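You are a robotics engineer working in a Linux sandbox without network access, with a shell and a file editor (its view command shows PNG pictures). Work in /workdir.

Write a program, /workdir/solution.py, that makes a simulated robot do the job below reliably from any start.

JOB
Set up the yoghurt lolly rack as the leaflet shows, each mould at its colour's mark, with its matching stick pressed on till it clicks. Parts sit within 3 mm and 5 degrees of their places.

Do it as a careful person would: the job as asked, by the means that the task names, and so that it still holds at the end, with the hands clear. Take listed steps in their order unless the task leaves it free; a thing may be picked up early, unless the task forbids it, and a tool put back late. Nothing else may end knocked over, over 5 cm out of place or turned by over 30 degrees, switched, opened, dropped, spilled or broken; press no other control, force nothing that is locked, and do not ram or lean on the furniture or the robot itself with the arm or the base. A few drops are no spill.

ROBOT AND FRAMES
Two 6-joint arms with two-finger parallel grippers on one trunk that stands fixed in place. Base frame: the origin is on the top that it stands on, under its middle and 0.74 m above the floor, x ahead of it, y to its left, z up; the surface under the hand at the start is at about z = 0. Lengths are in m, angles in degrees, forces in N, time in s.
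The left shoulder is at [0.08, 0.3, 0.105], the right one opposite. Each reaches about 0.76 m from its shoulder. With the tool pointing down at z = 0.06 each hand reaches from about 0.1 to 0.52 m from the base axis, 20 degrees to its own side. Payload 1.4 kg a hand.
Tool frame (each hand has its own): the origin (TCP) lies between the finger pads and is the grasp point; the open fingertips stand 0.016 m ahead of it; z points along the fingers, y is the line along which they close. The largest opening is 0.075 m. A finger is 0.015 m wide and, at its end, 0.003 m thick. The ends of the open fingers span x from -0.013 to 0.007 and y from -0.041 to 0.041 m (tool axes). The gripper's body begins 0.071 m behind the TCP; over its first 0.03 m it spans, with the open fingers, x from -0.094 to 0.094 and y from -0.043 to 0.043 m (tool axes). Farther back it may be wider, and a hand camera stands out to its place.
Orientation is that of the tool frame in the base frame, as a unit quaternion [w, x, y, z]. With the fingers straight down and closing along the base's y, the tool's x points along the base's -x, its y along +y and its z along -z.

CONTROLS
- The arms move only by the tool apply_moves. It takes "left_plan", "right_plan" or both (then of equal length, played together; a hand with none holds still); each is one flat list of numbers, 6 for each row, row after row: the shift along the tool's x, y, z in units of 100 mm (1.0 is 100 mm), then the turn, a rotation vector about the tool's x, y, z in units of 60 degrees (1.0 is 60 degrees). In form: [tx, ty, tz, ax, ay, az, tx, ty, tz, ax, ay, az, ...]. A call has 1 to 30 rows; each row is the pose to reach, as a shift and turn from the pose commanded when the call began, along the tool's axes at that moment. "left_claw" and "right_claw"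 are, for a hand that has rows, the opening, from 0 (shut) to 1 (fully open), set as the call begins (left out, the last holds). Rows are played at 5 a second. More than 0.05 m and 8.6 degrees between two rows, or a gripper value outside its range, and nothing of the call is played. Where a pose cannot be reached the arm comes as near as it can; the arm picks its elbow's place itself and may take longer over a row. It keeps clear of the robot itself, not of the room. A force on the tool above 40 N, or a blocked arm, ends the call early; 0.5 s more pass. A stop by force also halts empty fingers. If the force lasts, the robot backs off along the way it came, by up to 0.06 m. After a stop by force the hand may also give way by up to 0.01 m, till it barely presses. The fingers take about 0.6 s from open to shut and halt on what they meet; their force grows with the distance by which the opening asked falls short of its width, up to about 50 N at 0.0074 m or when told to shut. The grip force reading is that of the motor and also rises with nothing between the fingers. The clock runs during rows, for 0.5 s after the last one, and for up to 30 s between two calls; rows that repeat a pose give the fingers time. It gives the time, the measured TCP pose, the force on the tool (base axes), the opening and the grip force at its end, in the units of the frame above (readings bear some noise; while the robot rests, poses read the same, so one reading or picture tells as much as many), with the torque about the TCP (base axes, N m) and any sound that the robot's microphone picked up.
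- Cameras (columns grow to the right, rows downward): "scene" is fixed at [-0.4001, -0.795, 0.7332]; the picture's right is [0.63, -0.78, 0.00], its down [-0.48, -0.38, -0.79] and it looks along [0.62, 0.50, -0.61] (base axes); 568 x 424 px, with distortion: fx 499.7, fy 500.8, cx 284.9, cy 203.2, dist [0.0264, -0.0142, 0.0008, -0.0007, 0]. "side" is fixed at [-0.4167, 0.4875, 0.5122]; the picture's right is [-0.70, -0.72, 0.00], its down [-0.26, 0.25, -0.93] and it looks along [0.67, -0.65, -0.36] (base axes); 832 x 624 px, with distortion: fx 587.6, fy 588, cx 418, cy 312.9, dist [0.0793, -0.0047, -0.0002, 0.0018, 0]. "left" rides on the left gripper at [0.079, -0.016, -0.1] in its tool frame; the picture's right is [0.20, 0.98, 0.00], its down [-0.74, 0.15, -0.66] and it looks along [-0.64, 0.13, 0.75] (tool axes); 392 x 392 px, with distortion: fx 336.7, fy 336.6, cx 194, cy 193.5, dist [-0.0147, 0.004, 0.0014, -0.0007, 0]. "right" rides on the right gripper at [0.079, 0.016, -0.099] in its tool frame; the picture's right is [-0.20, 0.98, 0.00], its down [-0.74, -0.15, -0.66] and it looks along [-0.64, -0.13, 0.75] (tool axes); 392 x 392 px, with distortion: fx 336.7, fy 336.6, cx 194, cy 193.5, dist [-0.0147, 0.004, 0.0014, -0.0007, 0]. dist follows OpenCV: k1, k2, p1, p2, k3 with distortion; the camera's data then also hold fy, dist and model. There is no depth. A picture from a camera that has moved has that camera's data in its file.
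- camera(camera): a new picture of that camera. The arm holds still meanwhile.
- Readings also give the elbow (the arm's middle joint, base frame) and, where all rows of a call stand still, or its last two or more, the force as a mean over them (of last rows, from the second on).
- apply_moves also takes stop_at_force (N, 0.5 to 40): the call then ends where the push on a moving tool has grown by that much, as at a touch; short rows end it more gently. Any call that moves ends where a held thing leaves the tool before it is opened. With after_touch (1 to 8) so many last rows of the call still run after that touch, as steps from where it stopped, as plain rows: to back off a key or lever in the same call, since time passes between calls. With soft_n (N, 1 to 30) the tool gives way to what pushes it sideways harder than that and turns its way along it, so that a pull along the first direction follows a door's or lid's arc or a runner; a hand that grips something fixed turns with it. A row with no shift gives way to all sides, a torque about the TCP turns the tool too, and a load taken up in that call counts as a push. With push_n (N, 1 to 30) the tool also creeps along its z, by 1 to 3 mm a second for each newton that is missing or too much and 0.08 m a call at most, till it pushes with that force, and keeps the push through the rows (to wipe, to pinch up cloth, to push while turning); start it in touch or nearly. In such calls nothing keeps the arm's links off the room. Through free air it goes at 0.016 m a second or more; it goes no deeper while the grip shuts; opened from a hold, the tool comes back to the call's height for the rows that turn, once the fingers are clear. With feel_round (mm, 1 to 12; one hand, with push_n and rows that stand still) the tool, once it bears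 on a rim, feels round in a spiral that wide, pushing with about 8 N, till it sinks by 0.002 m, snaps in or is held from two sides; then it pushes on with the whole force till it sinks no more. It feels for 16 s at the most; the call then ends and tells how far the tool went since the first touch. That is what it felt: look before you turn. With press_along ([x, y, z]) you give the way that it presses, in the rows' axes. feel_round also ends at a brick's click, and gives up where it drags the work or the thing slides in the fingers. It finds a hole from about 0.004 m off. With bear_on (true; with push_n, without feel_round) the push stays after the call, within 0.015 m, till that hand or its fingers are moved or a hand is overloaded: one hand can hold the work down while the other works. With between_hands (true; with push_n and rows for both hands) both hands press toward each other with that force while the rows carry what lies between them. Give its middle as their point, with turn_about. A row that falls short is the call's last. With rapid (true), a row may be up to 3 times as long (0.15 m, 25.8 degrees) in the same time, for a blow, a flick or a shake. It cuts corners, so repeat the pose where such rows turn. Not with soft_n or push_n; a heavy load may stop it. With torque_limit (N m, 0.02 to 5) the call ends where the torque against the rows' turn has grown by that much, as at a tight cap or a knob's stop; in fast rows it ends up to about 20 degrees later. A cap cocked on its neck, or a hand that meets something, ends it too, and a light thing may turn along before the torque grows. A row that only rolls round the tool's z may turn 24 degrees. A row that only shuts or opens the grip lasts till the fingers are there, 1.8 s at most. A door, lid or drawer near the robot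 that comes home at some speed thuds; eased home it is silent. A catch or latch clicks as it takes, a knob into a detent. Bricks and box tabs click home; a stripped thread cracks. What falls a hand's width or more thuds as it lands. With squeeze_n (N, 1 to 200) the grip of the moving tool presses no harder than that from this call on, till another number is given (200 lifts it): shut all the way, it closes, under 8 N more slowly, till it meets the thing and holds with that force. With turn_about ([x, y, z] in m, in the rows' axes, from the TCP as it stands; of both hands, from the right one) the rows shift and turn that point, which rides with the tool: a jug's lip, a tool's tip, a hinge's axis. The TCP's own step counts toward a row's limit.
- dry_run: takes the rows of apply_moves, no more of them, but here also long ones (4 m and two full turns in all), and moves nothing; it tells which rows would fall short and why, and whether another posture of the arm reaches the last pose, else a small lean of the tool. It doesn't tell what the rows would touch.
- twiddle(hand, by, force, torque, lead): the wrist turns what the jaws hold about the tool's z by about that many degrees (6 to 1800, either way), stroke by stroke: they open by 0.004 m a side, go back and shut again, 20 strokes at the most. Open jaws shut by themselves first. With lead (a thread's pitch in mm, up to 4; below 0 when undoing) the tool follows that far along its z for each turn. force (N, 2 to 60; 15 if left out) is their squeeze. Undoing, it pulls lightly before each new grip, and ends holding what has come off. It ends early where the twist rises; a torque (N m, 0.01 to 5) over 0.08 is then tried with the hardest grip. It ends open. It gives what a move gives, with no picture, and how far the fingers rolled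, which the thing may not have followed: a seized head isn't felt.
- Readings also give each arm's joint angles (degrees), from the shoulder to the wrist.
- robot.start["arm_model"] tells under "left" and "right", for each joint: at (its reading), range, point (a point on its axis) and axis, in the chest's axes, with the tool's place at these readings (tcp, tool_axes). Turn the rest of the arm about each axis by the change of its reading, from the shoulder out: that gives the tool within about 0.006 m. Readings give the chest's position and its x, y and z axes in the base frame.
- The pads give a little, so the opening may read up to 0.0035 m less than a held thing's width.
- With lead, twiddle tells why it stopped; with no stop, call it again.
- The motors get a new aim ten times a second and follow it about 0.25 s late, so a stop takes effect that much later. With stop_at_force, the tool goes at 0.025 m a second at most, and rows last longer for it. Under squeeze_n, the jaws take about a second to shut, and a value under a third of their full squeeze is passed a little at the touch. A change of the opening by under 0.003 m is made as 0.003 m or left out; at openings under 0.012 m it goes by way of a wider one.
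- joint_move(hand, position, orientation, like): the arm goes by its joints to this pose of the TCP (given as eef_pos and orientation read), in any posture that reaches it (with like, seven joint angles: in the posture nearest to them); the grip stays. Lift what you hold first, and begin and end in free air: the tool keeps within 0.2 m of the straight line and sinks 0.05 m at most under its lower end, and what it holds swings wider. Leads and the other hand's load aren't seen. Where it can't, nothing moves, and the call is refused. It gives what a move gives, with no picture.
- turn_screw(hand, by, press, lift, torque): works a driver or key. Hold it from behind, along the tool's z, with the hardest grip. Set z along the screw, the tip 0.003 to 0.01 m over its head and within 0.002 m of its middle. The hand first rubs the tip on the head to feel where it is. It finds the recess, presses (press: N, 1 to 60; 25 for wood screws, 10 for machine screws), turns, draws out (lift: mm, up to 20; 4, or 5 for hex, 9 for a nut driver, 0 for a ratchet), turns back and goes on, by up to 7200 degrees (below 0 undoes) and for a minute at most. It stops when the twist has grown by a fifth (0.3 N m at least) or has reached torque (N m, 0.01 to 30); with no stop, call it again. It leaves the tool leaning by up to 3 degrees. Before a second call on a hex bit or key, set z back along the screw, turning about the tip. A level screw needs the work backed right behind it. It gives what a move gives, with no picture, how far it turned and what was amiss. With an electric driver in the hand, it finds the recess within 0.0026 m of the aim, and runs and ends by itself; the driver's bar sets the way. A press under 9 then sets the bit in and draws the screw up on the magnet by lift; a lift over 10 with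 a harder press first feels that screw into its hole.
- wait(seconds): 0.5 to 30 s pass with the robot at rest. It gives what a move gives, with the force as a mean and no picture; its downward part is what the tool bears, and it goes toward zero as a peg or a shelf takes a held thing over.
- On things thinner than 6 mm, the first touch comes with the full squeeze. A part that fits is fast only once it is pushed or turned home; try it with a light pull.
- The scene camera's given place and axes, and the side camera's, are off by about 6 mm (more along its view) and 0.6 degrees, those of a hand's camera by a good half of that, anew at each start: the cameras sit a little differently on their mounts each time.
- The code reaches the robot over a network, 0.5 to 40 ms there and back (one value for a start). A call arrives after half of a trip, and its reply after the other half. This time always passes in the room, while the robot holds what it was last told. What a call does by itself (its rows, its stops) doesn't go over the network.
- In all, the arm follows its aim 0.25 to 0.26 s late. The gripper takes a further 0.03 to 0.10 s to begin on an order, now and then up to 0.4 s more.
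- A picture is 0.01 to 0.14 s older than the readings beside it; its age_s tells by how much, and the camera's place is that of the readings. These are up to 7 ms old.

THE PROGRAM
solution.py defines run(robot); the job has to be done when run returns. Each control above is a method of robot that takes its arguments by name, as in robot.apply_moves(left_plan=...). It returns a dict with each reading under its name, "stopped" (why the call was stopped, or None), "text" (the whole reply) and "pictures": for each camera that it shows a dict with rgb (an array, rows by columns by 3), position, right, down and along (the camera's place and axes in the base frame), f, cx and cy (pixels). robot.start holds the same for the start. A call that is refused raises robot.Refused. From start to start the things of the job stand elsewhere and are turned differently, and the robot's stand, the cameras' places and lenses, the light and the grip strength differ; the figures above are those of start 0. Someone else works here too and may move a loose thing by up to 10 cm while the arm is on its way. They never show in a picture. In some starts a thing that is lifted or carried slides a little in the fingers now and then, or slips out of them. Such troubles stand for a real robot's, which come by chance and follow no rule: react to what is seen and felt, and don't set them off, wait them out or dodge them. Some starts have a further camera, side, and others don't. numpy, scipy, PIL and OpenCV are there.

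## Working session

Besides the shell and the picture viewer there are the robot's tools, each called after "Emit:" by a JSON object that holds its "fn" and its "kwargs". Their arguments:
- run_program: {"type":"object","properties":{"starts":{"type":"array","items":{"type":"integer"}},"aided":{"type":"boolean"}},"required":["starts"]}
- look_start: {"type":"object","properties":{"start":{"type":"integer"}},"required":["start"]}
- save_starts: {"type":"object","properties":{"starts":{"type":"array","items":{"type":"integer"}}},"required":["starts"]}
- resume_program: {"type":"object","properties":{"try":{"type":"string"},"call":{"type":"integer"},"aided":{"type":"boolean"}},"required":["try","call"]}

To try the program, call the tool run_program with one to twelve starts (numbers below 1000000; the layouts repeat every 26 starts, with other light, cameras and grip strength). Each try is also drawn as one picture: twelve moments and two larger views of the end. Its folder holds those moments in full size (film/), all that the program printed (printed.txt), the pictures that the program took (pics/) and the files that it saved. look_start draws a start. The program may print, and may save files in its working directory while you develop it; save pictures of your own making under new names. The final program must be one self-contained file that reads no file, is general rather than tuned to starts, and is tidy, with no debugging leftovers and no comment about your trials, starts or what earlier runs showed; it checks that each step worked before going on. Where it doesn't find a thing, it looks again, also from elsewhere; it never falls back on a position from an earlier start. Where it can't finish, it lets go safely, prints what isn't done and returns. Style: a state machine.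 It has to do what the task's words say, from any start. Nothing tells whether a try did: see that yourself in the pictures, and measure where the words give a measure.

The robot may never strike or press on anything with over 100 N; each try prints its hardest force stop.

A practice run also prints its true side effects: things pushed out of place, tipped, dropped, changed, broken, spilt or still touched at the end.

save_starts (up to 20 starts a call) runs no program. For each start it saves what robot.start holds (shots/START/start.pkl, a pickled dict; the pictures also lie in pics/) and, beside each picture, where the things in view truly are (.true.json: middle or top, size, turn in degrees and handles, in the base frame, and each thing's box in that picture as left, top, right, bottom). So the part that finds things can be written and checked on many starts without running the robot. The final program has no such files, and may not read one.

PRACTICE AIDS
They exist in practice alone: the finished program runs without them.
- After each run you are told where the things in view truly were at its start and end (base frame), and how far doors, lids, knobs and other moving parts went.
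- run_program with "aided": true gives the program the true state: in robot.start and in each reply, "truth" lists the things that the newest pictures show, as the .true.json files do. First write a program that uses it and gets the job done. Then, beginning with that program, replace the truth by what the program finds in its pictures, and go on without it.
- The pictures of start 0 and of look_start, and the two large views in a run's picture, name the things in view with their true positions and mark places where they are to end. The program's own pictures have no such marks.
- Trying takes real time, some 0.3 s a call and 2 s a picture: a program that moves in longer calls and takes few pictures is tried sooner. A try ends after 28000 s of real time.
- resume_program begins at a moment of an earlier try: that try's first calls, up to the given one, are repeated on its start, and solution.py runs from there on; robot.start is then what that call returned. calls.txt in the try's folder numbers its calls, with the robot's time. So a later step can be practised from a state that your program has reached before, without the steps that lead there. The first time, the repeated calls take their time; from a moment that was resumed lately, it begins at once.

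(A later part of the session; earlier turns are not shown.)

```bash
cd /workdir && ls && wc -l src/* && cat src/70_job.py
```

```text
b.sh
build.py
dev
feas.sh
pics
runs
shots
solution.py
src
src_010
src_014
src_016
src_018
src_020
src_022
src_023
src_pre19
src_pre20
start0
tmp
tr.sh
   147 src/10_geometry.py
   103 src/20_parts.py
   199 src/25_arm.py
   342 src/30_vision.py
   325 src/40_world.py
   313 src/45_search.py
   175 src/50_paths.py
   260 src/55_grasps.py
   101 src/57_shoves.py
   174 src/60_motion.py
   487 src/70_job.py
  2626 total


# --------------------------------------------------------------------------
# The job.
# --------------------------------------------------------------------------

SQUEEZE = {"plate": 30, "mould": 20, "stick": 200}  # N
GENTLE_SQUEEZE, TOUCH, HARDEST_PUSH = 10, 10, 30  # N
YIELDING = 0.35 * MM  # by how much a stick is let go sideways at each step, for each newton
MOST_STRAIN = 10 * DEG  # by which a joint is told to press on
EMPTY = 1.5 * MM  # jaws that shut further than this hold nothing
LAST_STRETCH = {"plate": 24 * MM, "mould": 16 * MM, "stick": 30 * MM}  # above the seat
SEATED = 3.5 * MM  # a part that stays higher than this stands on an edge
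ON_RIM = 9 * MM  # a stick that is lower than this may touch the rim of its mould
LOOSENING = 5.5 * MM  # so far a stick may be lifted, for its mould then stays in the pocket
CATCHING = 26 * MM  # a stick that is deeper in its mould than this would lift the mould with it
FREE_HEIGHT = {"plate": 0.075, "mould": 0.066, "stick": 0.153}  # above this, a part is out of the rack
LANDMARKS = {"plate": [(-0.17, 0.008), (0, 0.008), (0.17, 0.008)], "mould": [(0, MOULD_HEIGHT)],
             "base": [(-0.15, 0.014), (0, 0.014), (0.15, 0.014)], "stick": [(0, 0.02)]}  # x, z
# How far a part may seem to be off its place: sideways and upward at its landmarks, and by its turn.
LEEWAY = {"plate": (3.5 * MM, SEATED, 2 * DEG), "mould": (10 * MM, SEATED, 7 * DEG), "stick": (12 * MM, 7 * MM, 8 * DEG)}
TRIES_IN_A_ROW, MOST_TRIES, MOST_SETBACKS, MOST_TROUBLES = 3, 18, 6, 60

# Where to feel for a seat, in turn. A mould is tilted about the slot that it has passed.
SLOT = shift(z=40 * MM)
AROUND = [(0, 0), (0, 1), (0, -1), (1, 0), (-1, 0)]
NUDGES = {
    "plate": [shift(2 * MM * x, 2 * MM * y) for x, y in AROUND] + [turn(Z, 0.6 * DEG), turn(Z, -0.6 * DEG)],
    "mould": [SLOT @ turn(X, 2.2 * DEG * y) @ turn(Y, 3 * DEG * x) @ inverse(SLOT) for x, y in AROUND],
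    "stick": [shift(1.5 * MM * x, 1.5 * MM * y) for x, y in AROUND],
}


class Job:
    """A state machine: each state does one step, checks it, and returns the next state."""

    def __init__(self, robot):
        self.robot, self.world = robot, World(robot.start)
        self.driver = Driver(robot, self.world)
        self.steps = ([self.world.plate], self.world.moulds, self.world.sticks)  # the leaflet's order
        self.parts = [thing for step in self.steps for thing in step]
        self.tries = dict.fromkeys(self.parts, 0)
        self.failures = {thing: [] for thing in self.parts}  # the arms and grasps that did not do
        self.thing = self.arm = self.grasp = None  # the part in work, and how it is taken
        self.origin = None  # where it was taken from
        self.stroke = None  # by how much it is to slide, if it is only shoved
        self.planned_grip = None  # how it sat in the hand when its way was planned
        self.support = self.seat = None  # on what it goes next (None: the room), and where on that
        self.nudges, self.setbacks = [], 0

    def run(self):
        state, troubles = self.survey, 0
        while state:
            try:
                state = state()
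            except (Trouble, self.robot.Refused) as trouble:
                print(f"{state.__name__}: {trouble}")
                troubles += 1
                if troubles > MOST_TROUBLES:
                    self.tries, self.setbacks = dict.fromkeys(self.parts, MOST_TRIES), MOST_SETBACKS
                state = self.recover if troubles < MOST_TROUBLES + 6 else self.report

    # Where the parts are.

    def in_place(self, thing):
        if thing.missing:
            return False
        goal, marks = self.world.nearest_goal(thing), [(x, 0, z) for x, z in LANDMARKS[thing.kind]]
        offsets = apply(thing.pose, marks) - apply(goal, marks)
        off = np.hypot(*offsets.T[:2]).max(), np.abs(offsets[:, Z]).max(), difference(goal, thing.pose)[1]
        return np.all(np.less(off, LEEWAY[thing.kind]))

    def caught(self):
        """Whether the part in work is a stick that stands deep in its mould."""
        thing, mould = self.thing, self.world.support_of(self.thing)
        if thing.kind != "stick" or not mould.fitted:
            return False
        offset = to_twist(inverse(self.world.nearest_goal(thing)) @ thing.pose)
        return thing.clicked or np.all(np.abs(offset) < spread(18, (12, 12, CATCHING / MM)))

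    def urgency(self, thing):
        """The part in work goes on for a while; then lying parts, which need more room in the rack."""
        return self.tries[thing] // TRIES_IN_A_ROW, thing is not self.thing, thing.missing or thing.pose[Z, Z] > 0.9

    def plan(self):
        thing = self.thing
        planner = Planner(self.world, thing, self.failures[thing])
        if thing.kind == "stick" and not self.world.support_of(thing).fitted:
            cost, *move = planner.plan_stopover()
        elif thing.kind == "plate" and self.setbacks > 2:
            cost, *move = planner.plan([self.origin])
        else:
            cost, *move = planner.plan(self.world.goals(thing), self.setbacks)
        awkward = not np.isfinite(cost) or difference(move[1]["skew"], shift())[1] > 15 * DEG
        shoving = awkward and thing.colour and not thing.holder and self.tries[thing] > TRIES_IN_A_ROW
        self.stroke = None
        if shoving and not planner.obstructed(self.world.goals(thing)[0]):
            price, *shove = plan_shove(self.world, thing, self.failures[thing])
            if np.isfinite(price):
                cost, move, self.stroke = price, shove, shove[-1]
        print("plan", round(cost, 1), move[0].side, (move[1]["pose"][:3, 3] / MM).round(), move[1]["pose"][:3, 2].round(1), round(move[1]["width"] / MM), "skew", round(difference(shift(), move[1]["skew"])[1] / DEG), move[2] is None or (move[2] if move[2].ndim == 1 else move[2][:3, 3]).round(2))  # DEV
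        if not np.isfinite(cost):
            self.tries[thing] += TRIES_IN_A_ROW - 1
            raise Trouble(f"no way to move the {thing.name}")
        return move

    def aim_at(self, target):
        final = any(difference(goal, target)[0] < 3 * MM for goal in self.world.goals(self.thing))
        self.support = self.world.support_of(self.thing) if final else None
        self.seat = inverse(self.support.pose) @ target if final else target
        self.nudges = list(NUDGES[self.thing.kind])

    def target(self, view):
        """Where the part goes next, as this view shows it."""
        return self.support.seen_in(view) @ self.seat if self.support else self.seat

    def tool_for(self, pose, above=0.0):
        return shift(z=above) @ pose @ inverse(self.thing.grip)

    def tool_over(self, pose):
        """The tool's pose with the part just free above this one."""
        lifted = shift(z=lift_of(self.thing, pose)) @ pose
        return tipped(self.arm, self.tool_for(lifted), self.thing, lifted) if self.support else self.tool_for(lifted)

    # Looking.

    def look(self):
        """Takes a picture with the working hand, and follows up whatever has moved."""
        thing, arm = self.thing, self.arm
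        if arm.held and arm.gap < EMPTY:
            raise Trouble(f"the {thing.name} has slipped out of the hand")
        view = self.driver.look(arm)
        finder = Finder(self.world, [view])
        if arm.held and thing.colour and not thing.shown_in(view):
            finder.in_hand(thing)
            print("in hand search", thing.name, thing.shown_in(view))  # DEV
        if arm.held and thing.lost:
            raise Trouble(f"the {thing.name} does not show in the hand")
        if arm.held and self.planned_grip is not None and exceeds(self.planned_grip, thing.grip, 15 * MM, 12 * DEG):
            raise Trouble(f"the {thing.name} has turned in the hand")
        for colour in () if self.world.other(arm).offering else COLOURS:
            finder.small(colour)
        return view

    def height(self):
        """Takes a picture, and tells how far the held part's higher end is above its seat."""
        offset = inverse(self.target(self.look())) @ self.thing.pose
        print(self.thing.name, "down", (to_twist(offset) / spread(1, 1)).round(1))  # DEV
        return max(apply(offset, (x, 0, 0))[Z] for x, _ in LANDMARKS[self.thing.kind])

    def examine(self, things, arms, most=1):
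        """Looks at these things till all of them have been in view; returns the views."""
        points = np.array([apply(thing.pose, (x, 0, z)) for thing in things for x, z in LANDMARKS[thing.kind]])
        needs, views = np.ones(len(points)), []
        while len(views) < most and needs.max() > 0.5:
            view, shown = self.driver.look_at(arms, points, needs, but=things)
            needs *= 1 - shown
            views.append(view)
        return views

    def search(self, things, least, most):
        """Looks round until all these things are found: first where they were, or where their colour shows."""
        world, views = self.world, []
        spots = grid(shift(), (-0.15, 0.85), (-0.95, 0.95), 0.05)
        points = np.c_[spots, np.full(len(spots), 0.03)][world.within_reach(spots, 0.75)]
        needs, hints, used = np.ones(len(points)), [thing.pose[:3, 3] for thing in things if thing.place], []
        for count in range(most):
            for hint in hints:
                if all(np.linalg.norm(hint - other) > 0.06 for other in used):
                    needs += (25 if count else 100) * np.exp(-np.sum((points - hint)[:, :2] ** 2, 1) / 0.07 ** 2)
                    used.append(hint)
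            arms = [world.arms[count % 2]] if count < least else [arm for arm in world.arms if not arm.held]
            view, shown = self.driver.look_at(arms, points, needs * world.promise(points))
            needs *= 1 - 0.85 * shown
            views.append(view)
            if count >= max(least / 2 - 1, 1):
                finder = Finder(world, views)
                finder.everything(thorough=len(things) == 1 or count > 2 * least)
                hints = [patch.view.on_level(patch.centre, 0.03) for thing in things
                         if thing.missing and thing.colour and world.leaflet.place
                         for patch in finder.patches(thing.colour)[:2]]
            if count + 1 >= least and not any(thing.missing for thing in things):
                return True
        return False

    def find(self, thing):
        if thing.missing and not self.search([thing], 0, 14):
            self.tries[self.thing] += TRIES_IN_A_ROW - 1
            raise Trouble(f"the {thing.name} is not to be found")

    def check_base(self):
        base = self.world.base
        self.find(base)
        views = self.examine([base], [arm for arm in self.world.arms if not arm.held] + [self.arm] * bool(self.arm), 3)
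        Finder(self.world, views).recount()
        if not any(map(base.shown_in, views)):
            base.misses = SURELY_GONE
            self.find(base)

    # States.

    def survey(self):
        world = self.world
        for arm in world.arms:
            self.driver.look(arm)
        for arm in world.arms:
            self.driver.follow(arm, [arm.q, HOME])
        self.search(world.things, 10, 30)
        return self.choose

    def choose(self):
        """Picks the next part."""
        world = self.world
        if not all(thing.place for thing in (world.plate, world.base, world.leaflet)):
            return self.finish
        for step in self.steps:
            waiting = [thing for thing in step if not thing.fitted and self.tries[thing] < MOST_TRIES
                       and (thing is world.plate or world.support_of(thing).fitted)]
            if waiting:
                self.thing, self.setbacks = min(waiting, key=self.urgency), 0
                self.tries[self.thing] += 1
                return self.locate
        return self.inspect

    def locate(self):
        """Makes sure that the part's place is known, and picks an arm and a grasp."""
        thing = self.thing
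        if thing is self.world.plate:
            self.check_base()
        self.find(thing)
        if (thing.kind != "stick" or thing.clicked) and self.in_place(thing):
            thing.fitted = True
            return self.choose
        arm, grasp, _ = self.plan()
        if self.arm not in (None, arm):
            self.driver.park(self.arm)
        self.arm, self.grasp = arm, grasp
        return self.reach

    def reach(self):
        """Brings the open hand before the part, and makes sure that the part is still there."""
        thing, arm, driver = self.thing, self.arm, self.driver
        pose, before = thing.pose, self.grasp["pose"] @ self.grasp["skew"] @ shift(z=-APPROACH)

        def check():
            self.look()
            if thing.lost or exceeds(pose, thing.pose, 15 * MM, 12 * DEG):
                raise Trouble(f"the {thing.name} is not where it was")

        driver.grip(arm, self.grasp["width"] + OPEN_BY)
        driver.go(arm, driver.space(arm, alone=True).hover(pose @ before, 0.07))
        check()
        driver.go(arm, arm.angles(thing.pose @ before, 3)[0])
        check()
        return self.take if self.stroke is None else self.shove

    def close_in(self):
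        """Goes the last stretch to the grasp; returns the part's pose."""
        thing, arm, driver = self.thing, self.arm, self.driver
        pose = thing.seen_in(driver.latest[arm])
        tool = pose @ self.grasp["pose"] @ self.grasp["skew"]
        driver.settle(arm, tool @ shift(z=-APPROACH / 2), 1.2 * MM)
        driver.slide(arm, tool, stop_at_force=TOUCH)
        if difference(arm.pose(), tool)[0] > 6 * MM:
            raise Trouble(f"the hand met something on its way to the {thing.name}")
        return pose

    def shove(self):
        """Slides a part to a better place, where it is then looked for."""
        thing, arm, driver = self.thing, self.arm, self.driver
        tool = self.close_in() @ self.grasp["pose"]
        driver.grip(arm, 0, GENTLE_SQUEEZE)
        if arm.gap > EMPTY or not self.grasp["width"]:
            driver.slide(arm, shift(*self.stroke) @ tool, stop_at_force=1.5 * TOUCH)
        print("shoved", round(arm.gap / MM, 1), ((arm.pose() - tool)[:3, 3] / MM).round(), arm.force)  # DEV
        self.world.put(thing, shift(*(arm.pose() - tool)[:2, 3]) @ thing.pose, PUSHED)
        thing.misses = SURELY_GONE
        self.failures[thing].append((arm, self.grasp["pose"]))
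        driver.withdraw(arm, self.grasp["width"] + OPEN_BY)
        driver.rise(arm)
        return self.choose

    def take(self):
        """Grips the part, and lifts it or has the other hand let go of it."""
        thing, arm, driver, grasp = self.thing, self.arm, self.driver, self.grasp
        giver, askew = self.world.other(arm), difference(grasp["skew"], shift())[1] > 5 * DEG
        if giver.offering and not thing.shown_in(driver.latest[arm]):
            raise Trouble(f"the {thing.name} does not show in the other hand")
        pose = self.close_in()
        driver.grip(arm, 0, GENTLE_SQUEEZE if askew else SQUEEZE[thing.kind])
        print(thing.name, "taken", (to_twist(inverse(arm.pose()) @ pose @ grasp["pose"] @ grasp["skew"]) / spread(1, 1)).round(1), "gap", round(arm.gap / MM, 1), thing.shown_in(driver.latest[arm]))  # DEV
        least, most = (0, grasp["width"] + 12 * MM) if askew else grasp["width"] + np.array([-5, 4]) * MM
        if not max(least, EMPTY) < arm.gap < most:
            thing.misses = SURELY_GONE
            raise Trouble(f"the jaws missed the {thing.name}")
        caught, driver.clicked = self.caught(), False
        miss = to_twist(inverse(arm.pose()) @ pose @ grasp["pose"]) * [0, 1, 0, 1, 0, 1]
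        self.world.take(thing, arm, grasp, from_twist(miss) @ inverse(grasp["pose"]))
        if giver.offering:
            giver.offering = None
            driver.withdraw(giver, giver.gap + OPEN_BY)
            driver.park(giver)
            return self.carry
        self.origin = pose
        if caught:
            return self.loosen
        if driver.slide(arm, shift(z=lift_of(thing, pose)) @ arm.pose())["stopped"]:
            raise Trouble(f"the {thing.name} did not come up")
        if askew:
            driver.grip(arm, 0, SQUEEZE[thing.kind])
        driver.rise(arm)
        return self.carry

    def carry(self):
        """Brings the part over the place where it is to go next, or holds it out for the other hand."""
        thing, arm, driver, world = self.thing, self.arm, self.driver, self.world
        grip = thing.grip  # DEV
        self.planned_grip = None
        view = self.look()
        print("first look", (to_twist(thing.grip @ inverse(grip)) / spread(1, 1)).round(1), thing.fit and (thing.fit.count, round(thing.fit.share, 2)))  # DEV
        self.find(world.support_of(thing))
        taker, grasp, target = self.plan()
        self.planned_grip = thing.grip
        if taker is not arm:
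            driver.go(arm, arm.angles(self.tool_for(target), 3)[0])
            world.hold_out(thing, self.look())
            self.arm, self.grasp = taker, grasp
            return self.reach
        self.aim_at(target)
        if self.support is world.base:  # the plate hides the base from straight above
            driver.go(arm, driver.space(arm, alone=True).aside(shift(z=0.03) @ self.tool_over(target)))
            if not world.base.shown_in(self.look()) or self.setbacks:
                self.check_base()
        driver.go(arm, driver.space(arm, alone=True).hover(self.tool_over(self.target(view)), 0.05))
        driver.go(arm, arm.angles(self.tool_over(self.target(self.look())), 3)[0])
        return self.align

    def align(self):
        """Lines the part up, and lowers it to just above its seat."""
        thing, support = self.thing, self.support
        target = self.target(self.look())
        if support and support is not self.world.base and support.misses >= 2:
            support.misses = SURELY_GONE
            raise Trouble(f"the {support.name} is not at its place")
        if support and support.kind == "mould" and not self.in_place(support):
            support.fitted = False
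            raise Trouble(f"the {support.name} does not sit right")
        self.driver.settle(self.arm, self.tool_over(target))
        if lift_of(thing, target) > LAST_STRETCH[thing.kind]:
            self.driver.slide(self.arm, self.tool_for(target, LAST_STRETCH[thing.kind]), stop_at_force=TOUCH)
        return self.lower

    def lower(self):
        """Sets the part down; if it stands on an edge, tries a little to the side."""
        thing, arm, driver = self.thing, self.arm, self.driver
        target = self.target(self.look()) @ self.nudges.pop(0)
        above = min(LAST_STRETCH[thing.kind], lift_of(thing, target))
        if exceeds(thing.pose, shift(z=above) @ target, 15 * MM, 12 * DEG):
            raise Trouble(f"the {thing.name} did not go in")
        driver.settle(arm, self.tool_for(target, above), 0.5 * MM)
        if self.support and thing.kind == "stick":
            return self.press
        # Each of these short steps makes up for the joints' friction in the one before.
        for height in (0.85 * above, 0.7 * above, 0.55 * above, -1 * MM)[0 if self.support else -1:]:
            if driver.slide(arm, self.tool_for(target, height), 4 * MM, stop_at_force=TOUCH)["stopped"]:
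                break
        return self.ease if self.support and self.height() > SEATED else self.release

    def ease(self):
        """Lifts a part off the edge that it stands on, for another try."""
        if not self.nudges and self.thing.kind == "plate":
            raise Trouble("the plate does not go onto its posts")
        if not self.nudges:
            return self.release
        self.driver.slide(self.arm, shift(z=7 * MM) @ self.arm.pose())
        return self.lower

    def loosen(self):
        """Raises and straightens a stick that stands in its mould, a little elsewhere at each try."""
        thing, arm = self.thing, self.arm
        self.planned_grip = None
        self.aim_at(self.world.nearest_goal(thing))
        target = self.target(self.look()) @ self.nudges[(self.tries[thing] - 1) // 2 % len(self.nudges)]
        above = (thing.pose - target)[Z, 3]
        self.driver.slide(arm, shift(z=np.clip(ON_RIM - above, 0, LOOSENING)) @ arm.pose())
        self.driver.settle(arm, self.tool_for(target, (thing.pose - target)[Z, 3]), 0.5 * MM)
        self.seat = self.seat @ inverse(self.target(self.driver.latest[arm])) @ target
        return self.press

    def press(self):
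        """Pushes the stick down step by step till it clicks, and lets the mould guide it."""
        thing, arm, driver = self.thing, self.arm, self.driver
        tool, arm.strain = self.tool_for(self.target(driver.latest[arm])), np.zeros(6)
        hardest, aside = TOUCH if thing.clicked else HARDEST_PUSH, np.zeros(2)
        for _ in range(30):
            above = (arm.pose() - tool)[Z, 3]
            print("press", (to_twist(inverse(tool) @ arm.pose()) / spread(1, 1)).round(1), "above", round(above / MM, 1), arm.force, (arm.strain / DEG).round(1), (aside / MM).round(1), driver.clicked)  # DEV
            if driver.clicked or arm.force[Z] > hardest or np.abs(arm.strain).max() > MOST_STRAIN or above < -6 * MM:
                break
            if above < ON_RIM and arm.force[Z] > 3:
                aside = np.clip(aside + YIELDING * arm.force[:2], -3.5 * MM, 3.5 * MM)
            reply = driver.slide(arm, shift(*aside, above - np.clip(above / 3, 2.5 * MM, 8 * MM)) @ tool)
            if reply["stopped"]:
                arm.strain = np.zeros(6)
            if reply["stopped"] or "out of reach" in reply["text"]:
                break
        driver.relax(arm)
        self.seat = self.seat @ shift(z=0 if driver.clicked else max(above, 0))
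        return self.release

    def release(self):
        """Lets go, draws back, and looks where the part has come to rest."""
        thing, arm, driver = self.thing, self.arm, self.driver
        pose = self.support.pose @ self.seat if self.support else self.seat
        pressed = thing.kind == "stick" and self.support
        driver.grip(arm, arm.gap + RELEASE_BY)
        thing.clicked |= bool(pressed and driver.clicked)
        self.world.let_go(thing, pose, PUSHED if pressed and not thing.clicked else JUST_PUT)
        thing.fitted = thing.clicked
        driver.slide(arm, arm.pose() @ shift(z=-APPROACH))
        self.look()
        driver.rise(arm)
        self.look()
        if not thing.fit and not thing.shown_in(self.examine([thing], [arm])[0]) and not thing.fitted:
            thing.misses = SURELY_GONE
        thing.clicked |= bool(pressed and driver.clicked)
        thing.fitted = (thing.kind != "stick" or thing.clicked) and self.in_place(thing)
        if self.support and not thing.fitted:
            self.failures[thing].append((arm, self.grasp["pose"]))
        print(thing.name, "rests", (to_twist(inverse(pose) @ thing.pose) / spread(1, 1)).round(1), thing.clicked, thing.fitted, thing.lost)  # DEV
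        return self.choose

    def recover(self):
        """Gets the hand clear. A part that is still held is carried anew or, at last, set down."""
        thing, arm, driver, world = self.thing, self.arm, self.driver, self.world
        if not arm:
            return self.choose
        self.setbacks += 1
        self.failures[thing].append((arm, self.grasp["pose"]))
        giver = world.other(arm)
        if giver.offering:
            world.take(thing, giver, *giver.offering)
            self.arm, self.grasp = giver, thing.grasp
            driver.withdraw(arm, arm.gap + OPEN_BY)
            driver.park(arm)
            arm = giver
        if arm.held:
            driver.grip(arm, 0, SQUEEZE[thing.kind])
            if arm.gap > EMPTY and self.setbacks < MOST_SETBACKS:
                if self.caught():
                    return self.loosen
                driver.slide(arm, shift(z=np.clip(FREE_HEIGHT[thing.kind] - thing.pose[Z, 3], 0, 0.07)) @ arm.pose())
                driver.rise(arm)
                return self.carry
            if arm.gap > EMPTY:
                driver.slide(arm, shift(z=-thing.pose[Z, 3]) @ arm.pose(), stop_at_force=TOUCH)
            world.let_go(thing, thing.pose)
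            thing.misses = SURELY_GONE
        if driver.space(arm).lowest(arm.q[None])[0] < TALLEST_PART + 0.03:
            driver.withdraw(arm, max(arm.gap, self.grasp["width"] + OPEN_BY))
        driver.rise(arm)
        return self.choose

    def inspect(self):
        """Looks the rack over; what is not as it should be is done again."""
        world = self.world
        outer = [thing for thing in world.moulds + world.sticks if thing.fitted and not world.buried(thing)]
        if outer:
            self.examine(outer, world.arms, 3)
        wrong = [thing for thing in outer if not self.in_place(thing)]
        print("inspect", [t.name for t in wrong], [(round(difference(world.nearest_goal(t), t.pose)[0] / MM, 1), t.misses) for t in outer])  # DEV
        for thing in wrong:
            thing.fitted = False
        return self.choose if wrong else self.finish

    def finish(self):
        for arm in self.world.arms:
            self.driver.park(arm)
        return self.report

    def report(self):
        undone = [thing.name for thing in self.parts if not thing.fitted]
        print("Not done: " + ", ".join(undone) if undone else "The rack is set up.")


def run(robot):
    Job(robot).run()
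```

```bash
cd /workdir && cat src/55_grasps.py src/57_shoves.py
```

```text
# --------------------------------------------------------------------------
# Grasps, and plans that bring a part to its goal: straight there, or with a
# new grasp after a stopover on the table or in the other hand.
# --------------------------------------------------------------------------

APPROACH = 30 * MM  # the straight way in to a grasp, and out of it
OPEN_BY, RELEASE_BY = 14 * MM, 7 * MM
STOPOVER_COST, HANDOVER_COST = 3.0, 3.0
SKEWS = [0] + [6] * 3 + [12] * 8 + [18] * 24  # degrees, for the rounds of a search for a pick
INSERTION = {"plate": 24 * MM, "mould": 59 * MM, "stick": 61 * MM}
TIPPING = {"plate": 0, "mould": 6 * DEG, "stick": 14 * DEG}  # at the most, before it goes in
STOPOVERS = {"mould": [rest for rest, _, _ in RESTS["mould"][:2]], "stick": [rest for rest, _, _ in RESTS["stick"][1:3]]}
ACROSS, ALONG, UPRIGHT = shift(), turn(Z, np.pi / 2), turn(X, np.pi / 2)  # how the jaws close

# The tool's pose in a part's axes, the width between the pads, a cost, whether the grasp
# is fit to put the part into the rack, and how askew the jaws come at it for want of room.
GRASP = np.dtype([("pose", float, (4, 4)), ("width", float), ("cost", float), ("exact", bool),
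                  ("skew", float, (4, 4))])


def grasps(point, jaws, width, depths, cost, exact=False, leans=None):
    """Grasps at a point, which lies so deep behind the fingertips, at many leans."""
    leans = leans or (range(-120, 121, 6) if exact else range(-180, 180, 8))
    return np.array([
        (shift(*np.multiply(point, MM)) @ jaws @ turn(Z, flip) @ turn(Y, np.pi + lean * DEG)
         @ shift(z=(depth - 16) * MM), width * MM, cost + (depths[0] - depth) / 20, exact, shift())
        for depth in depths for flip in (0, np.pi) for lean in leans], GRASP)


GRASPS = {
    "plate": np.concatenate([grasps((x, 0, 4), ACROSS, 58, [11], abs(x) / 25, True, range(-40, 41, 8))
                             for x in (0, -20, 20, -40, 40)]),
    "mould": np.concatenate([
        grasps((0, 0, 70), ACROSS, 26, [13], 0, True), grasps((0, 0, 76), ACROSS, 27, [9], 0.3, True),
        grasps((0, 0, 70), ALONG, 47, [13], 0, True), grasps((0, 0, 76), ALONG, 48, [9], 0.3, True),
        grasps((0, 0, 45), ALONG, 43, [9], 0.7), grasps((0, 0, 45), ACROSS, 24, [13], 0.7),
        grasps((0, 0, 18), ALONG, 40, [7], 0.7), grasps((0, 0, 18), ACROSS, 21, [13], 0.7)]),
    "stick": np.concatenate([
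        grasps((0, 0, 24), ACROSS, 8, [13], 0, True), grasps((0, 0, 29), ACROSS, 8, [7], 0.4, True),
        grasps((0, 0, 24), ALONG, 21, [13], 0, True), grasps((0, 0, 28), ALONG, 21, [10, 6], 0.3, True),
        grasps((0, 0, 34), ACROSS, 8, [6], 1.2, True), grasps((0, 0, 34), ALONG, 21, [6], 1.2, True),
        grasps((0, 0, 1.8), ALONG, 55.6, [10, 5], 1), grasps((0, 0, -32), ACROSS, 3.4, [13], 0.2),
        grasps((0, 0, -24), ALONG, 12, [9, 5], 0.8), grasps((0, 0, -42), ALONG, 12, [8], 1.2),
        *[grasps((x, 0, -1.4), UPRIGHT, 10, [3], 2) for x in (-18, 18)]]),
}


def meeting_poses(count=2500):
    """Poses in the air between the arms, turned every way."""
    random = np.random.default_rng(0)
    spots = random.uniform((0.22, -0.12, 0.19), (0.38, 0.12, 0.3), (count, 3))
    yaw, roll = random.uniform(-np.pi, np.pi, (2, count))
    return shift(*spots.T) @ turn(Z, yaw) @ turn(X, np.arccos(random.uniform(-1, 1, count))) @ turn(Z, roll)


MEETINGS = meeting_poses()


def load_of(thing, grip):
    balls = BALLS[thing.kind]
    return np.c_[apply(grip, balls[:, :3]), balls[:, 3]]


def lift_of(thing, pose):
    """How far a part has to rise straight up before it is free."""
    return INSERTION[thing.kind] if pose[Z, Z] > 0.7 else 12 * MM


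def tipped(arm, tools, thing, pose):
    """Leans the tool about the lower end of a part in this pose, if the wrist cannot bend enough to hold it upright."""
    x, y, z = apply(pose, (0, 0, BALLS[thing.kind][:, Z].min()))
    end = flat(x, y, np.arctan2(y - arm.foot[Y, 3], x - arm.foot[X, 3]), z)
    excess = arm.angles(tools, 1)[0][..., 3] - UPPER_LIMITS[3] + 1 * DEG
    return end @ turn(Y, -np.clip(3 * excess, 0, TIPPING[thing.kind])) @ inverse(end) @ tools


def crowding(first, second):
    """What it costs for two hands to be this near each other, for each pair of their poses."""
    a, b = (apply(poses, ROUGH_HAND[:, :3]).reshape(-1, 3).astype(np.float32) for poses in (first, second))
    apart = np.sqrt(np.abs((a ** 2).sum(1)[:, None] + (b ** 2).sum(1) - 2 * a @ b.T))
    apart = apart.reshape(len(first), len(ROUGH_HAND), len(second), len(ROUGH_HAND))
    radii = ROUGH_HAND[:, 3].astype(np.float32)
    room = ((apart - radii[:, None, None]).min(1) - radii).min(2)
    return np.where(room > 2 * MM, 3 * ramp(room, 18 * MM, 2 * MM), np.inf)


def cheapest(options):
    return min(options, key=lambda option: option[0].min())


class Planner:
    """Plans for one part. Costs are arrays with a row for each arm and a column for each grasp."""

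    def __init__(self, world, thing, failures=(), choice=None):
        self.world, self.thing, self.grasps = world, thing, GRASPS[thing.kind].copy() if choice is None else choice
        if thing.holder:
            self.grasps = np.append(self.grasps, thing.grasp)
            self.grasps["pose"][-1] = inverse(thing.grip)
            self.grasps["width"][-1] = np.clip(thing.grasp["width"], thing.holder.gap, thing.holder.gap + 5 * MM)
        self.none = np.full((len(world.arms), len(self.grasps)), np.inf)
        self.random = np.random.default_rng(len(failures))
        self.fees = np.tile(self.grasps["cost"], (len(world.arms), 1))
        for arm, pose in failures:  # grasps like one that has failed give way to others
            likeness = (self.grasps["pose"][:, :3, :3] * pose[:3, :3]).sum((1, 2))
            self.fees[world.arms.index(arm)] += 1.2 * ramp(likeness, 1 + 2 * np.cos(15 * DEG), 3)

    def costs(self, pose, stroke, opening, before, skews=shift(), more=(), tipping=False):
        """Adds what it costs to take each grasp at this pose and move by the stroke; infinite if it cannot be done."""
        costs, poses = self.none.copy(), pose @ self.grasps["pose"] @ skews
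        for arm, row, earlier in zip(self.world.arms, costs, before):
            chosen = np.flatnonzero(np.isfinite(earlier) & arm.angles(poses, 0)[1])
            tools = poses[chosen]
            tools = np.stack([tools, tools @ shift(z=-APPROACH / 2), tools @ shift(z=-APPROACH),
                              shift(*stroke / 2) @ tools, shift(*stroke) @ tools], 1)
            if tipping:
                tools[:, -1] = tipped(arm, tools[:, -1], self.thing, shift(*stroke) @ pose)
            q, possible = arm.angles(tools, 1)
            possible = possible.all(1) & (np.abs(q - q[:, :1]).max((1, 2)) < 1)
            widths = self.grasps["width"][chosen]
            for width in np.unique(widths[possible]):
                these = possible & (widths == width)
                entering = Space(self.world, arm, min(width + opening, OPEN), but=[self.thing],
                                 more=[*self.thing.boxes(pose), *more], alone=True)
                leaving = Space(self.world, arm, width, but=[self.thing], alone=True)
                room = np.minimum(entering.clearance(q[these, :3].reshape(-1, 6)).reshape(-1, 3).min(1),
                                  leaving.clearance(q[these, 3:].reshape(-1, 6)).reshape(-1, 2).min(1))
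                fold = beside_upper_arm(arm.chain(q[these], LINKS), HAND_EXTREMES).min(1)
                row[chosen[these]] = (np.where(room > 1 * MM, 2 * ramp(room, 3.5 * MM, 1 * MM), np.inf)
                                      + 1.5 * ramp(slack(q[these]).min(1), 8 * DEG, 0)
                                      + 6 * ramp(fold, 76 * MM, 52 * MM))
        return costs + before

    def picks(self, pose, before, skews=shift()):
        return self.costs(pose, lift_of(self.thing, pose) * UP, OPEN_BY, before, skews)

    def obstructed(self, goal):
        """Whether a stray part lies where this one has to go in."""
        balls = np.vstack([load_of(self.thing, shift(z=height) @ goal) for height in (0, 0.03, 0.06)])
        strays = [other for other in self.world.moulds + self.world.sticks
                  if other is not self.thing and not other.missing and not other.fitted]
        return any((Boxes(stray.boxes()).distances(balls[:, :3]) < balls[:, 3] - 3 * MM).any() for stray in strays)

    def placings(self, goal):
        if self.obstructed(goal):
            return self.none
        leans = np.arccos(np.clip(-self.grasps["pose"][:, Z, Z], -1, 1))
        downward = -(self.grasps["pose"] @ self.world.arms[0].mount)[:, Z, Z]  # of the camera's view
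        costs = (leans / (50 * DEG)) ** 2 + 1.5 * ramp(downward, 0.5, 0.05)
        before = np.where(self.grasps["exact"], costs, self.none)
        return self.costs(goal, INSERTION[self.thing.kind] * UP, RELEASE_BY, before, tipping=True)

    def passes(self, onward):
        """What it should cost to go on from each grasp, if the other hand takes the part over."""
        costs, poses = self.none.copy(), self.grasps["pose"]
        for row, later in zip(costs, (onward + self.fees)[::-1] if self.thing.colour else ()):
            chosen = np.flatnonzero(later < later.min() + 2.5)
            chosen = chosen[::len(chosen) // 120 + 1]
            row[:] = (crowding(poses, poses[chosen]) + later[chosen]).min(1, initial=np.inf)
        return costs + HANDOVER_COST

    def starts(self):
        """The grasps in which the part can leave where it is."""
        best = self.none.copy()
        if self.thing.holder:
            best[self.world.arms.index(self.thing.holder), -1] = 0
        for degrees in SKEWS:
            if best.min() < 1 + degrees / 4:
                break
            angles = self.random.normal(size=(2, len(self.grasps))) * degrees * DEG
            skews = turn(X, angles[0]) @ turn(Z, angles[1])
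            costs = self.picks(self.thing.pose, self.fees + np.hypot(*angles) / (6 * DEG), skews)
            better = costs.min(0) < best.min(0)
            best[:, better], self.grasps["skew"][better] = costs[:, better], skews[better]
        return best

    def bounds(self, poses, costs):
        """A quick lower bound on the cost of using any of the grasps at each of the poses."""
        best = np.full(len(poses), np.inf)
        heights = apply(poses[0] @ self.grasps["pose"], HAND_EXTREMES[:, :3])[..., 2] - HAND_EXTREMES[:, 3]
        for arm, row in zip(self.world.arms, np.where(heights.min(1) > 2 * MM, costs, np.inf)):
            chosen = np.argsort(row)[:min(np.isfinite(row).sum(), 40)]
            _, possible = arm.angles(shift(z=0.02) @ poses[:, None] @ self.grasps["pose"][chosen], 0)
            best = np.minimum(best, np.where(possible, row[chosen], np.inf).min(1, initial=np.inf))
        return best

    def free_spots(self, rest):
        """Poses in which the part could rest on the table, and how cramped it is there."""
        world = self.world
        spots = grid(world.leaflet.pose, (-0.6, 0.6), (-0.5, 0.1), 0.035)
        spots = spots[(spots[:, 0] > 0.08) & world.within_reach(spots, 0.52)]
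        room = Boxes(world.boxes([self.thing])).distances(np.c_[spots, np.full(len(spots), 0.01)]).min(0)
        least = 0.055 if rest[Z, Z] > 0.9 else 0.07
        spots, room = spots[room > least], room[room > least]
        angles = np.arange(0, 360, 20) * DEG
        poses = flat(spots[:, :1], spots[:, 1:], angles) @ rest
        return poses.reshape(-1, 4, 4), np.repeat(ramp(room, least + 0.05, least), len(angles))

    def stopovers(self, starts, onward, goal):
        """Options to set the part down on the table, and to take it anew."""
        onward, options = onward + self.fees, []
        limit = onward.min() + 4 * STOPOVER_COST
        for rest, flip in itertools.product(STOPOVERS[self.thing.kind], (shift(), HALF_TURN)):
            poses, cramped = self.free_spots(rest @ flip)
            detours = cramped + np.linalg.norm(poses[:, :3, 3] - goal[:3, 3], axis=1) + STOPOVER_COST
            bounds = self.bounds(poses, starts) + detours + np.minimum(self.bounds(poses, onward), limit)
            for index in np.argsort(bounds + 2 * self.random.random(len(poses)))[:30]:
                costs = self.picks(poses[index], starts) if np.isfinite(bounds[index]) else self.none
                if np.isfinite(costs).any():
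                    later = min(self.picks(poses[index], onward).min(), limit)
                    options.append((costs + detours[index] + later, poses[index]))
            if options:
                break
        return options

    def handovers(self, onward):
        """Options for the other hand to take the held part."""
        thing, giver = self.thing, self.thing.holder
        q, _ = giver.angles(MEETINGS @ inverse(thing.grip))
        chosen = np.flatnonzero(slack(q) > 10 * DEG)
        space = Space(self.world, giver, giver.gap, load_of(thing, thing.grip), alone=True)
        chosen = chosen[space.clearance(q[chosen]) > 25 * MM]
        before = onward + self.fees + HANDOVER_COST + crowding(self.grasps["pose"][-1:], self.grasps["pose"])
        before[self.world.arms.index(giver)] = np.inf
        before[before > before.min() + 2.5] = np.inf
        efforts = travel(q[chosen], giver.q) + self.random.random(len(chosen))
        order = chosen[np.argsort(self.bounds(MEETINGS[chosen], before) + efforts)[:60]] if len(chosen) else ()
        options = ((self.costs(MEETINGS[at], 0 * UP, OPEN_BY, before, more=giver.boxes(q[at])), MEETINGS[at])
                   for at in order)
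        return itertools.islice((option for option in options if np.isfinite(option[0]).any()), 6)

    def plan_stopover(self):
        """Like `plan`, for a part that is only to be set down somewhere."""
        options = self.stopovers(self.starts(), np.zeros(self.none.shape), self.thing.pose)
        return self.first_move(options or [(self.none, None)])

    def first_move(self, options):
        costs, pose = cheapest(options)
        arm, grasp = np.unravel_index(costs.argmin(), costs.shape)
        return costs.min(), self.world.arms[arm], self.grasps[grasp], pose

    def plan(self, goals, setbacks=0):
        """The next move of the cheapest plan: its cost, the arm, the grasp and where the part goes.

        The more setbacks there have been, the sooner the part is set down for a new grasp.
        """
        starts, placings = self.starts(), [self.placings(goal) for goal in goals]
        options = [(starts + costs, goal) for costs, goal in zip(placings, goals)]
        finals = np.min(placings, 0)
        passes = self.passes(finals)
        passes = np.minimum(passes, self.passes(passes))
        if not self.thing.holder:
            options.append((starts + passes, None))
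        elif (starts + passes).min() < (starts + finals).min():
            options += self.handovers(np.minimum(finals, passes))
        options = [(costs + setbacks ** 2, pose) for costs, pose in options]
        if self.thing.colour and cheapest(options)[0].min() > starts.min() + STOPOVER_COST + 1.5:
            options += self.stopovers(starts, np.minimum(finals, passes), goals[0])
        return self.first_move(options)


# --------------------------------------------------------------------------
# A part that no grasp can take where it lies is dragged or pushed a little way.
# --------------------------------------------------------------------------

FINGERTIP = 12 * MM  # along the tool's z
PAD = np.array([(x, 0, z) for x in (-6, -1, 4) for z in (13, 9, 5, 1)]) * MM
STROKES = np.array([apply(turn(Z, angle * DEG), (length * MM, 0, 0))
                    for angle in range(0, 360, 10) for length in (25, 45, 70)])


def middle_of(thing):
    return apply(thing.pose, BALLS[thing.kind][:, :3]).mean(0)


def poses_near(world, thing, arm, random, count=20000):
    """Poses of the tool that the arm has room for, with the fingertips near a part."""
    outward = np.arctan2(*(middle_of(thing) - arm.foot[:3, 3])[1::-1])
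    yaws, leans, rolls = random.uniform((-50, 0, -180), (50, 80, 180), (count, 3)).T * DEG
    tools = (shift(*random.normal(middle_of(thing), (0.025, 0.025, 0.008), (count, 3)).T) @ turn(Z, outward + yaws)
             @ turn(Y, np.pi - leans) @ turn(Z, rolls) @ shift(z=-FINGERTIP))
    q, possible = arm.angles(tools, 1)
    return tools[possible][Space(world, arm, 0, but=[thing], alone=True).clearance(q[possible]) > 2 * MM]


def grasps_from(poses, widths, costs):
    choice = np.zeros(len(poses), GRASP)
    choice["pose"], choice["width"], choice["cost"], choice["skew"] = poses, widths, costs, shift()
    return choice


def pinches(kind, poses):
    """Grasps near these poses in a part's axes; the more of the pads it covers, the cheaper."""
    ends = [apply(poses, PAD + (0, y, 0)).reshape(-1, 3) for y in (-OPEN / 2, OPEN / 2)]
    enter, leave = Boxes(BOXES[kind]).crossings(*ends, -1 * MM).reshape(2, -1, len(poses), len(PAD))
    met = (enter < leave) & (enter < 1) & (leave > 0)
    enter, leave = enter.min(0, where=met, initial=1), leave.max(0, where=met, initial=0)
    first, last = enter.min(1), leave.max(1)
    bite = np.mean(met.any(0) & (leave - enter > (last - first - 12 * MM / OPEN)[:, None]), 1)
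    skew = np.arccos(np.abs(poses[:, :3, Y]).max(1))
    choice = grasps_from(poses @ shift(y=(first + last - 1) * OPEN / 2), np.ceil((last - first) * 15) * OPEN / 15,
                         skew / (15 * DEG) + 6 * (1 - bite))
    return choice[(bite > 0.55) & (first > 0) & (last < 1)]


def pokes(kind, poses):
    """Grasps of nothing, for those of these poses that have the fingertips close beside a part."""
    distances = Boxes(BOXES[kind]).distances((poses @ shift(z=FINGERTIP))[:, :3, 3]).min(0)
    return grasps_from(poses, 0, 3)[(distances > 5 * MM) & (distances < 16 * MM)]


def rough_grasps(world, thing, random):
    """Pinches and pokes that there is room for. Each round searches near the best of the last."""
    poses = inverse(thing.pose) @ np.vstack([poses_near(world, thing, arm, random) for arm in world.arms])
    found = np.zeros(0, GRASP)
    for _ in range(5 if len(poses) else 0):
        x, y, z, *offsets = (random.normal(size=(5000, 6)) * spread((4, 4, 7), 6)).T
        tried = np.resize(poses, (len(x), 4, 4)) @ shift(*offsets) @ turn(X, x) @ turn(Y, y) @ turn(Z, z)
        choice = np.r_[pinches(thing.kind, tried), pokes(thing.kind, tried[:1500])]
        planner = Planner(world, thing, choice=choice)
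        found = np.r_[found, choice[np.isfinite(planner.costs(thing.pose, 0 * UP, OPEN_BY, planner.fees)).any(0)]]
        best = found[np.argsort(found["cost"] + 9 * (found["width"] == 0))[:30]]["pose"]
        poses = np.vstack([np.repeat(best, 8, 0), random.permutation(poses)[:100]])
    return found


def useful_strokes(world, thing):
    """The strokes that slide a part freely to an easier reach or into the open, and what each gains."""
    room, balls = Boxes(world.boxes([thing])), load_of(thing, thing.pose)
    spots = middle_of(thing) + np.vstack([0 * UP, STROKES])
    reach = np.min([np.linalg.norm(spots - arm.foot[:3, 3], axis=1) for arm in world.arms], 0)
    merits = (np.minimum(room.distances(spots).min(0), 0.11) - np.maximum(np.abs(reach - 0.38), 0.1)
              - 0.15 * np.linalg.norm(spots - world.base.pose[:3, 3], axis=1))
    for stroke, gain in zip(STROKES, merits[1:] - merits[0]):
        gaps = [(room.distances(balls[:, :3] + share * stroke) - balls[:, 3]).min() for share in np.linspace(0, 1, 5)]
        if gain > 0 and min(gaps) > min(gaps[0] - 1 * MM, 10 * MM):
            yield stroke, gain


def shove_with(choice, world, thing, failures):
    """The best way to shift a part with one of these grasps: its cost, the arm, the grasp and the stroke."""
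    planner, part, options = Planner(world, thing, failures, choice), Boxes(thing.boxes()), []
    tips = (thing.pose @ choice["pose"] @ shift(z=FINGERTIP))[:, :3, 3]
    for stroke, gain in useful_strokes(world, thing) if len(choice) else ():
        way = unit(stroke)
        enter, leave = part.crossings(tips, tips + 20 * MM * way, 0)
        meeting = ((enter < leave) & (enter > 0) & (enter < 1)).any(0)
        off_centre = np.where(meeting, np.abs(cross(middle_of(thing) - tips, way)[:, Z]), np.inf)
        costs = planner.fees + np.where(choice["width"], 0, off_centre / 0.01) - gain / 0.02
        costs[costs > np.sort(costs.min(0))[:150].max()] = np.inf
        costs = planner.costs(thing.pose, stroke, OPEN_BY, costs)
        options.append((planner.costs(shift(*stroke) @ thing.pose, 0 * UP, OPEN_BY, costs), stroke))
    return planner.first_move(options) if options else (np.inf,)


def plan_shove(world, thing, failures):
    """The best of several searches."""
    random = np.random.default_rng(len(failures))
    return min((shove_with(rough_grasps(world, thing, random), world, thing, failures) for _ in range(5)),
               key=lambda plan: plan[0])
```

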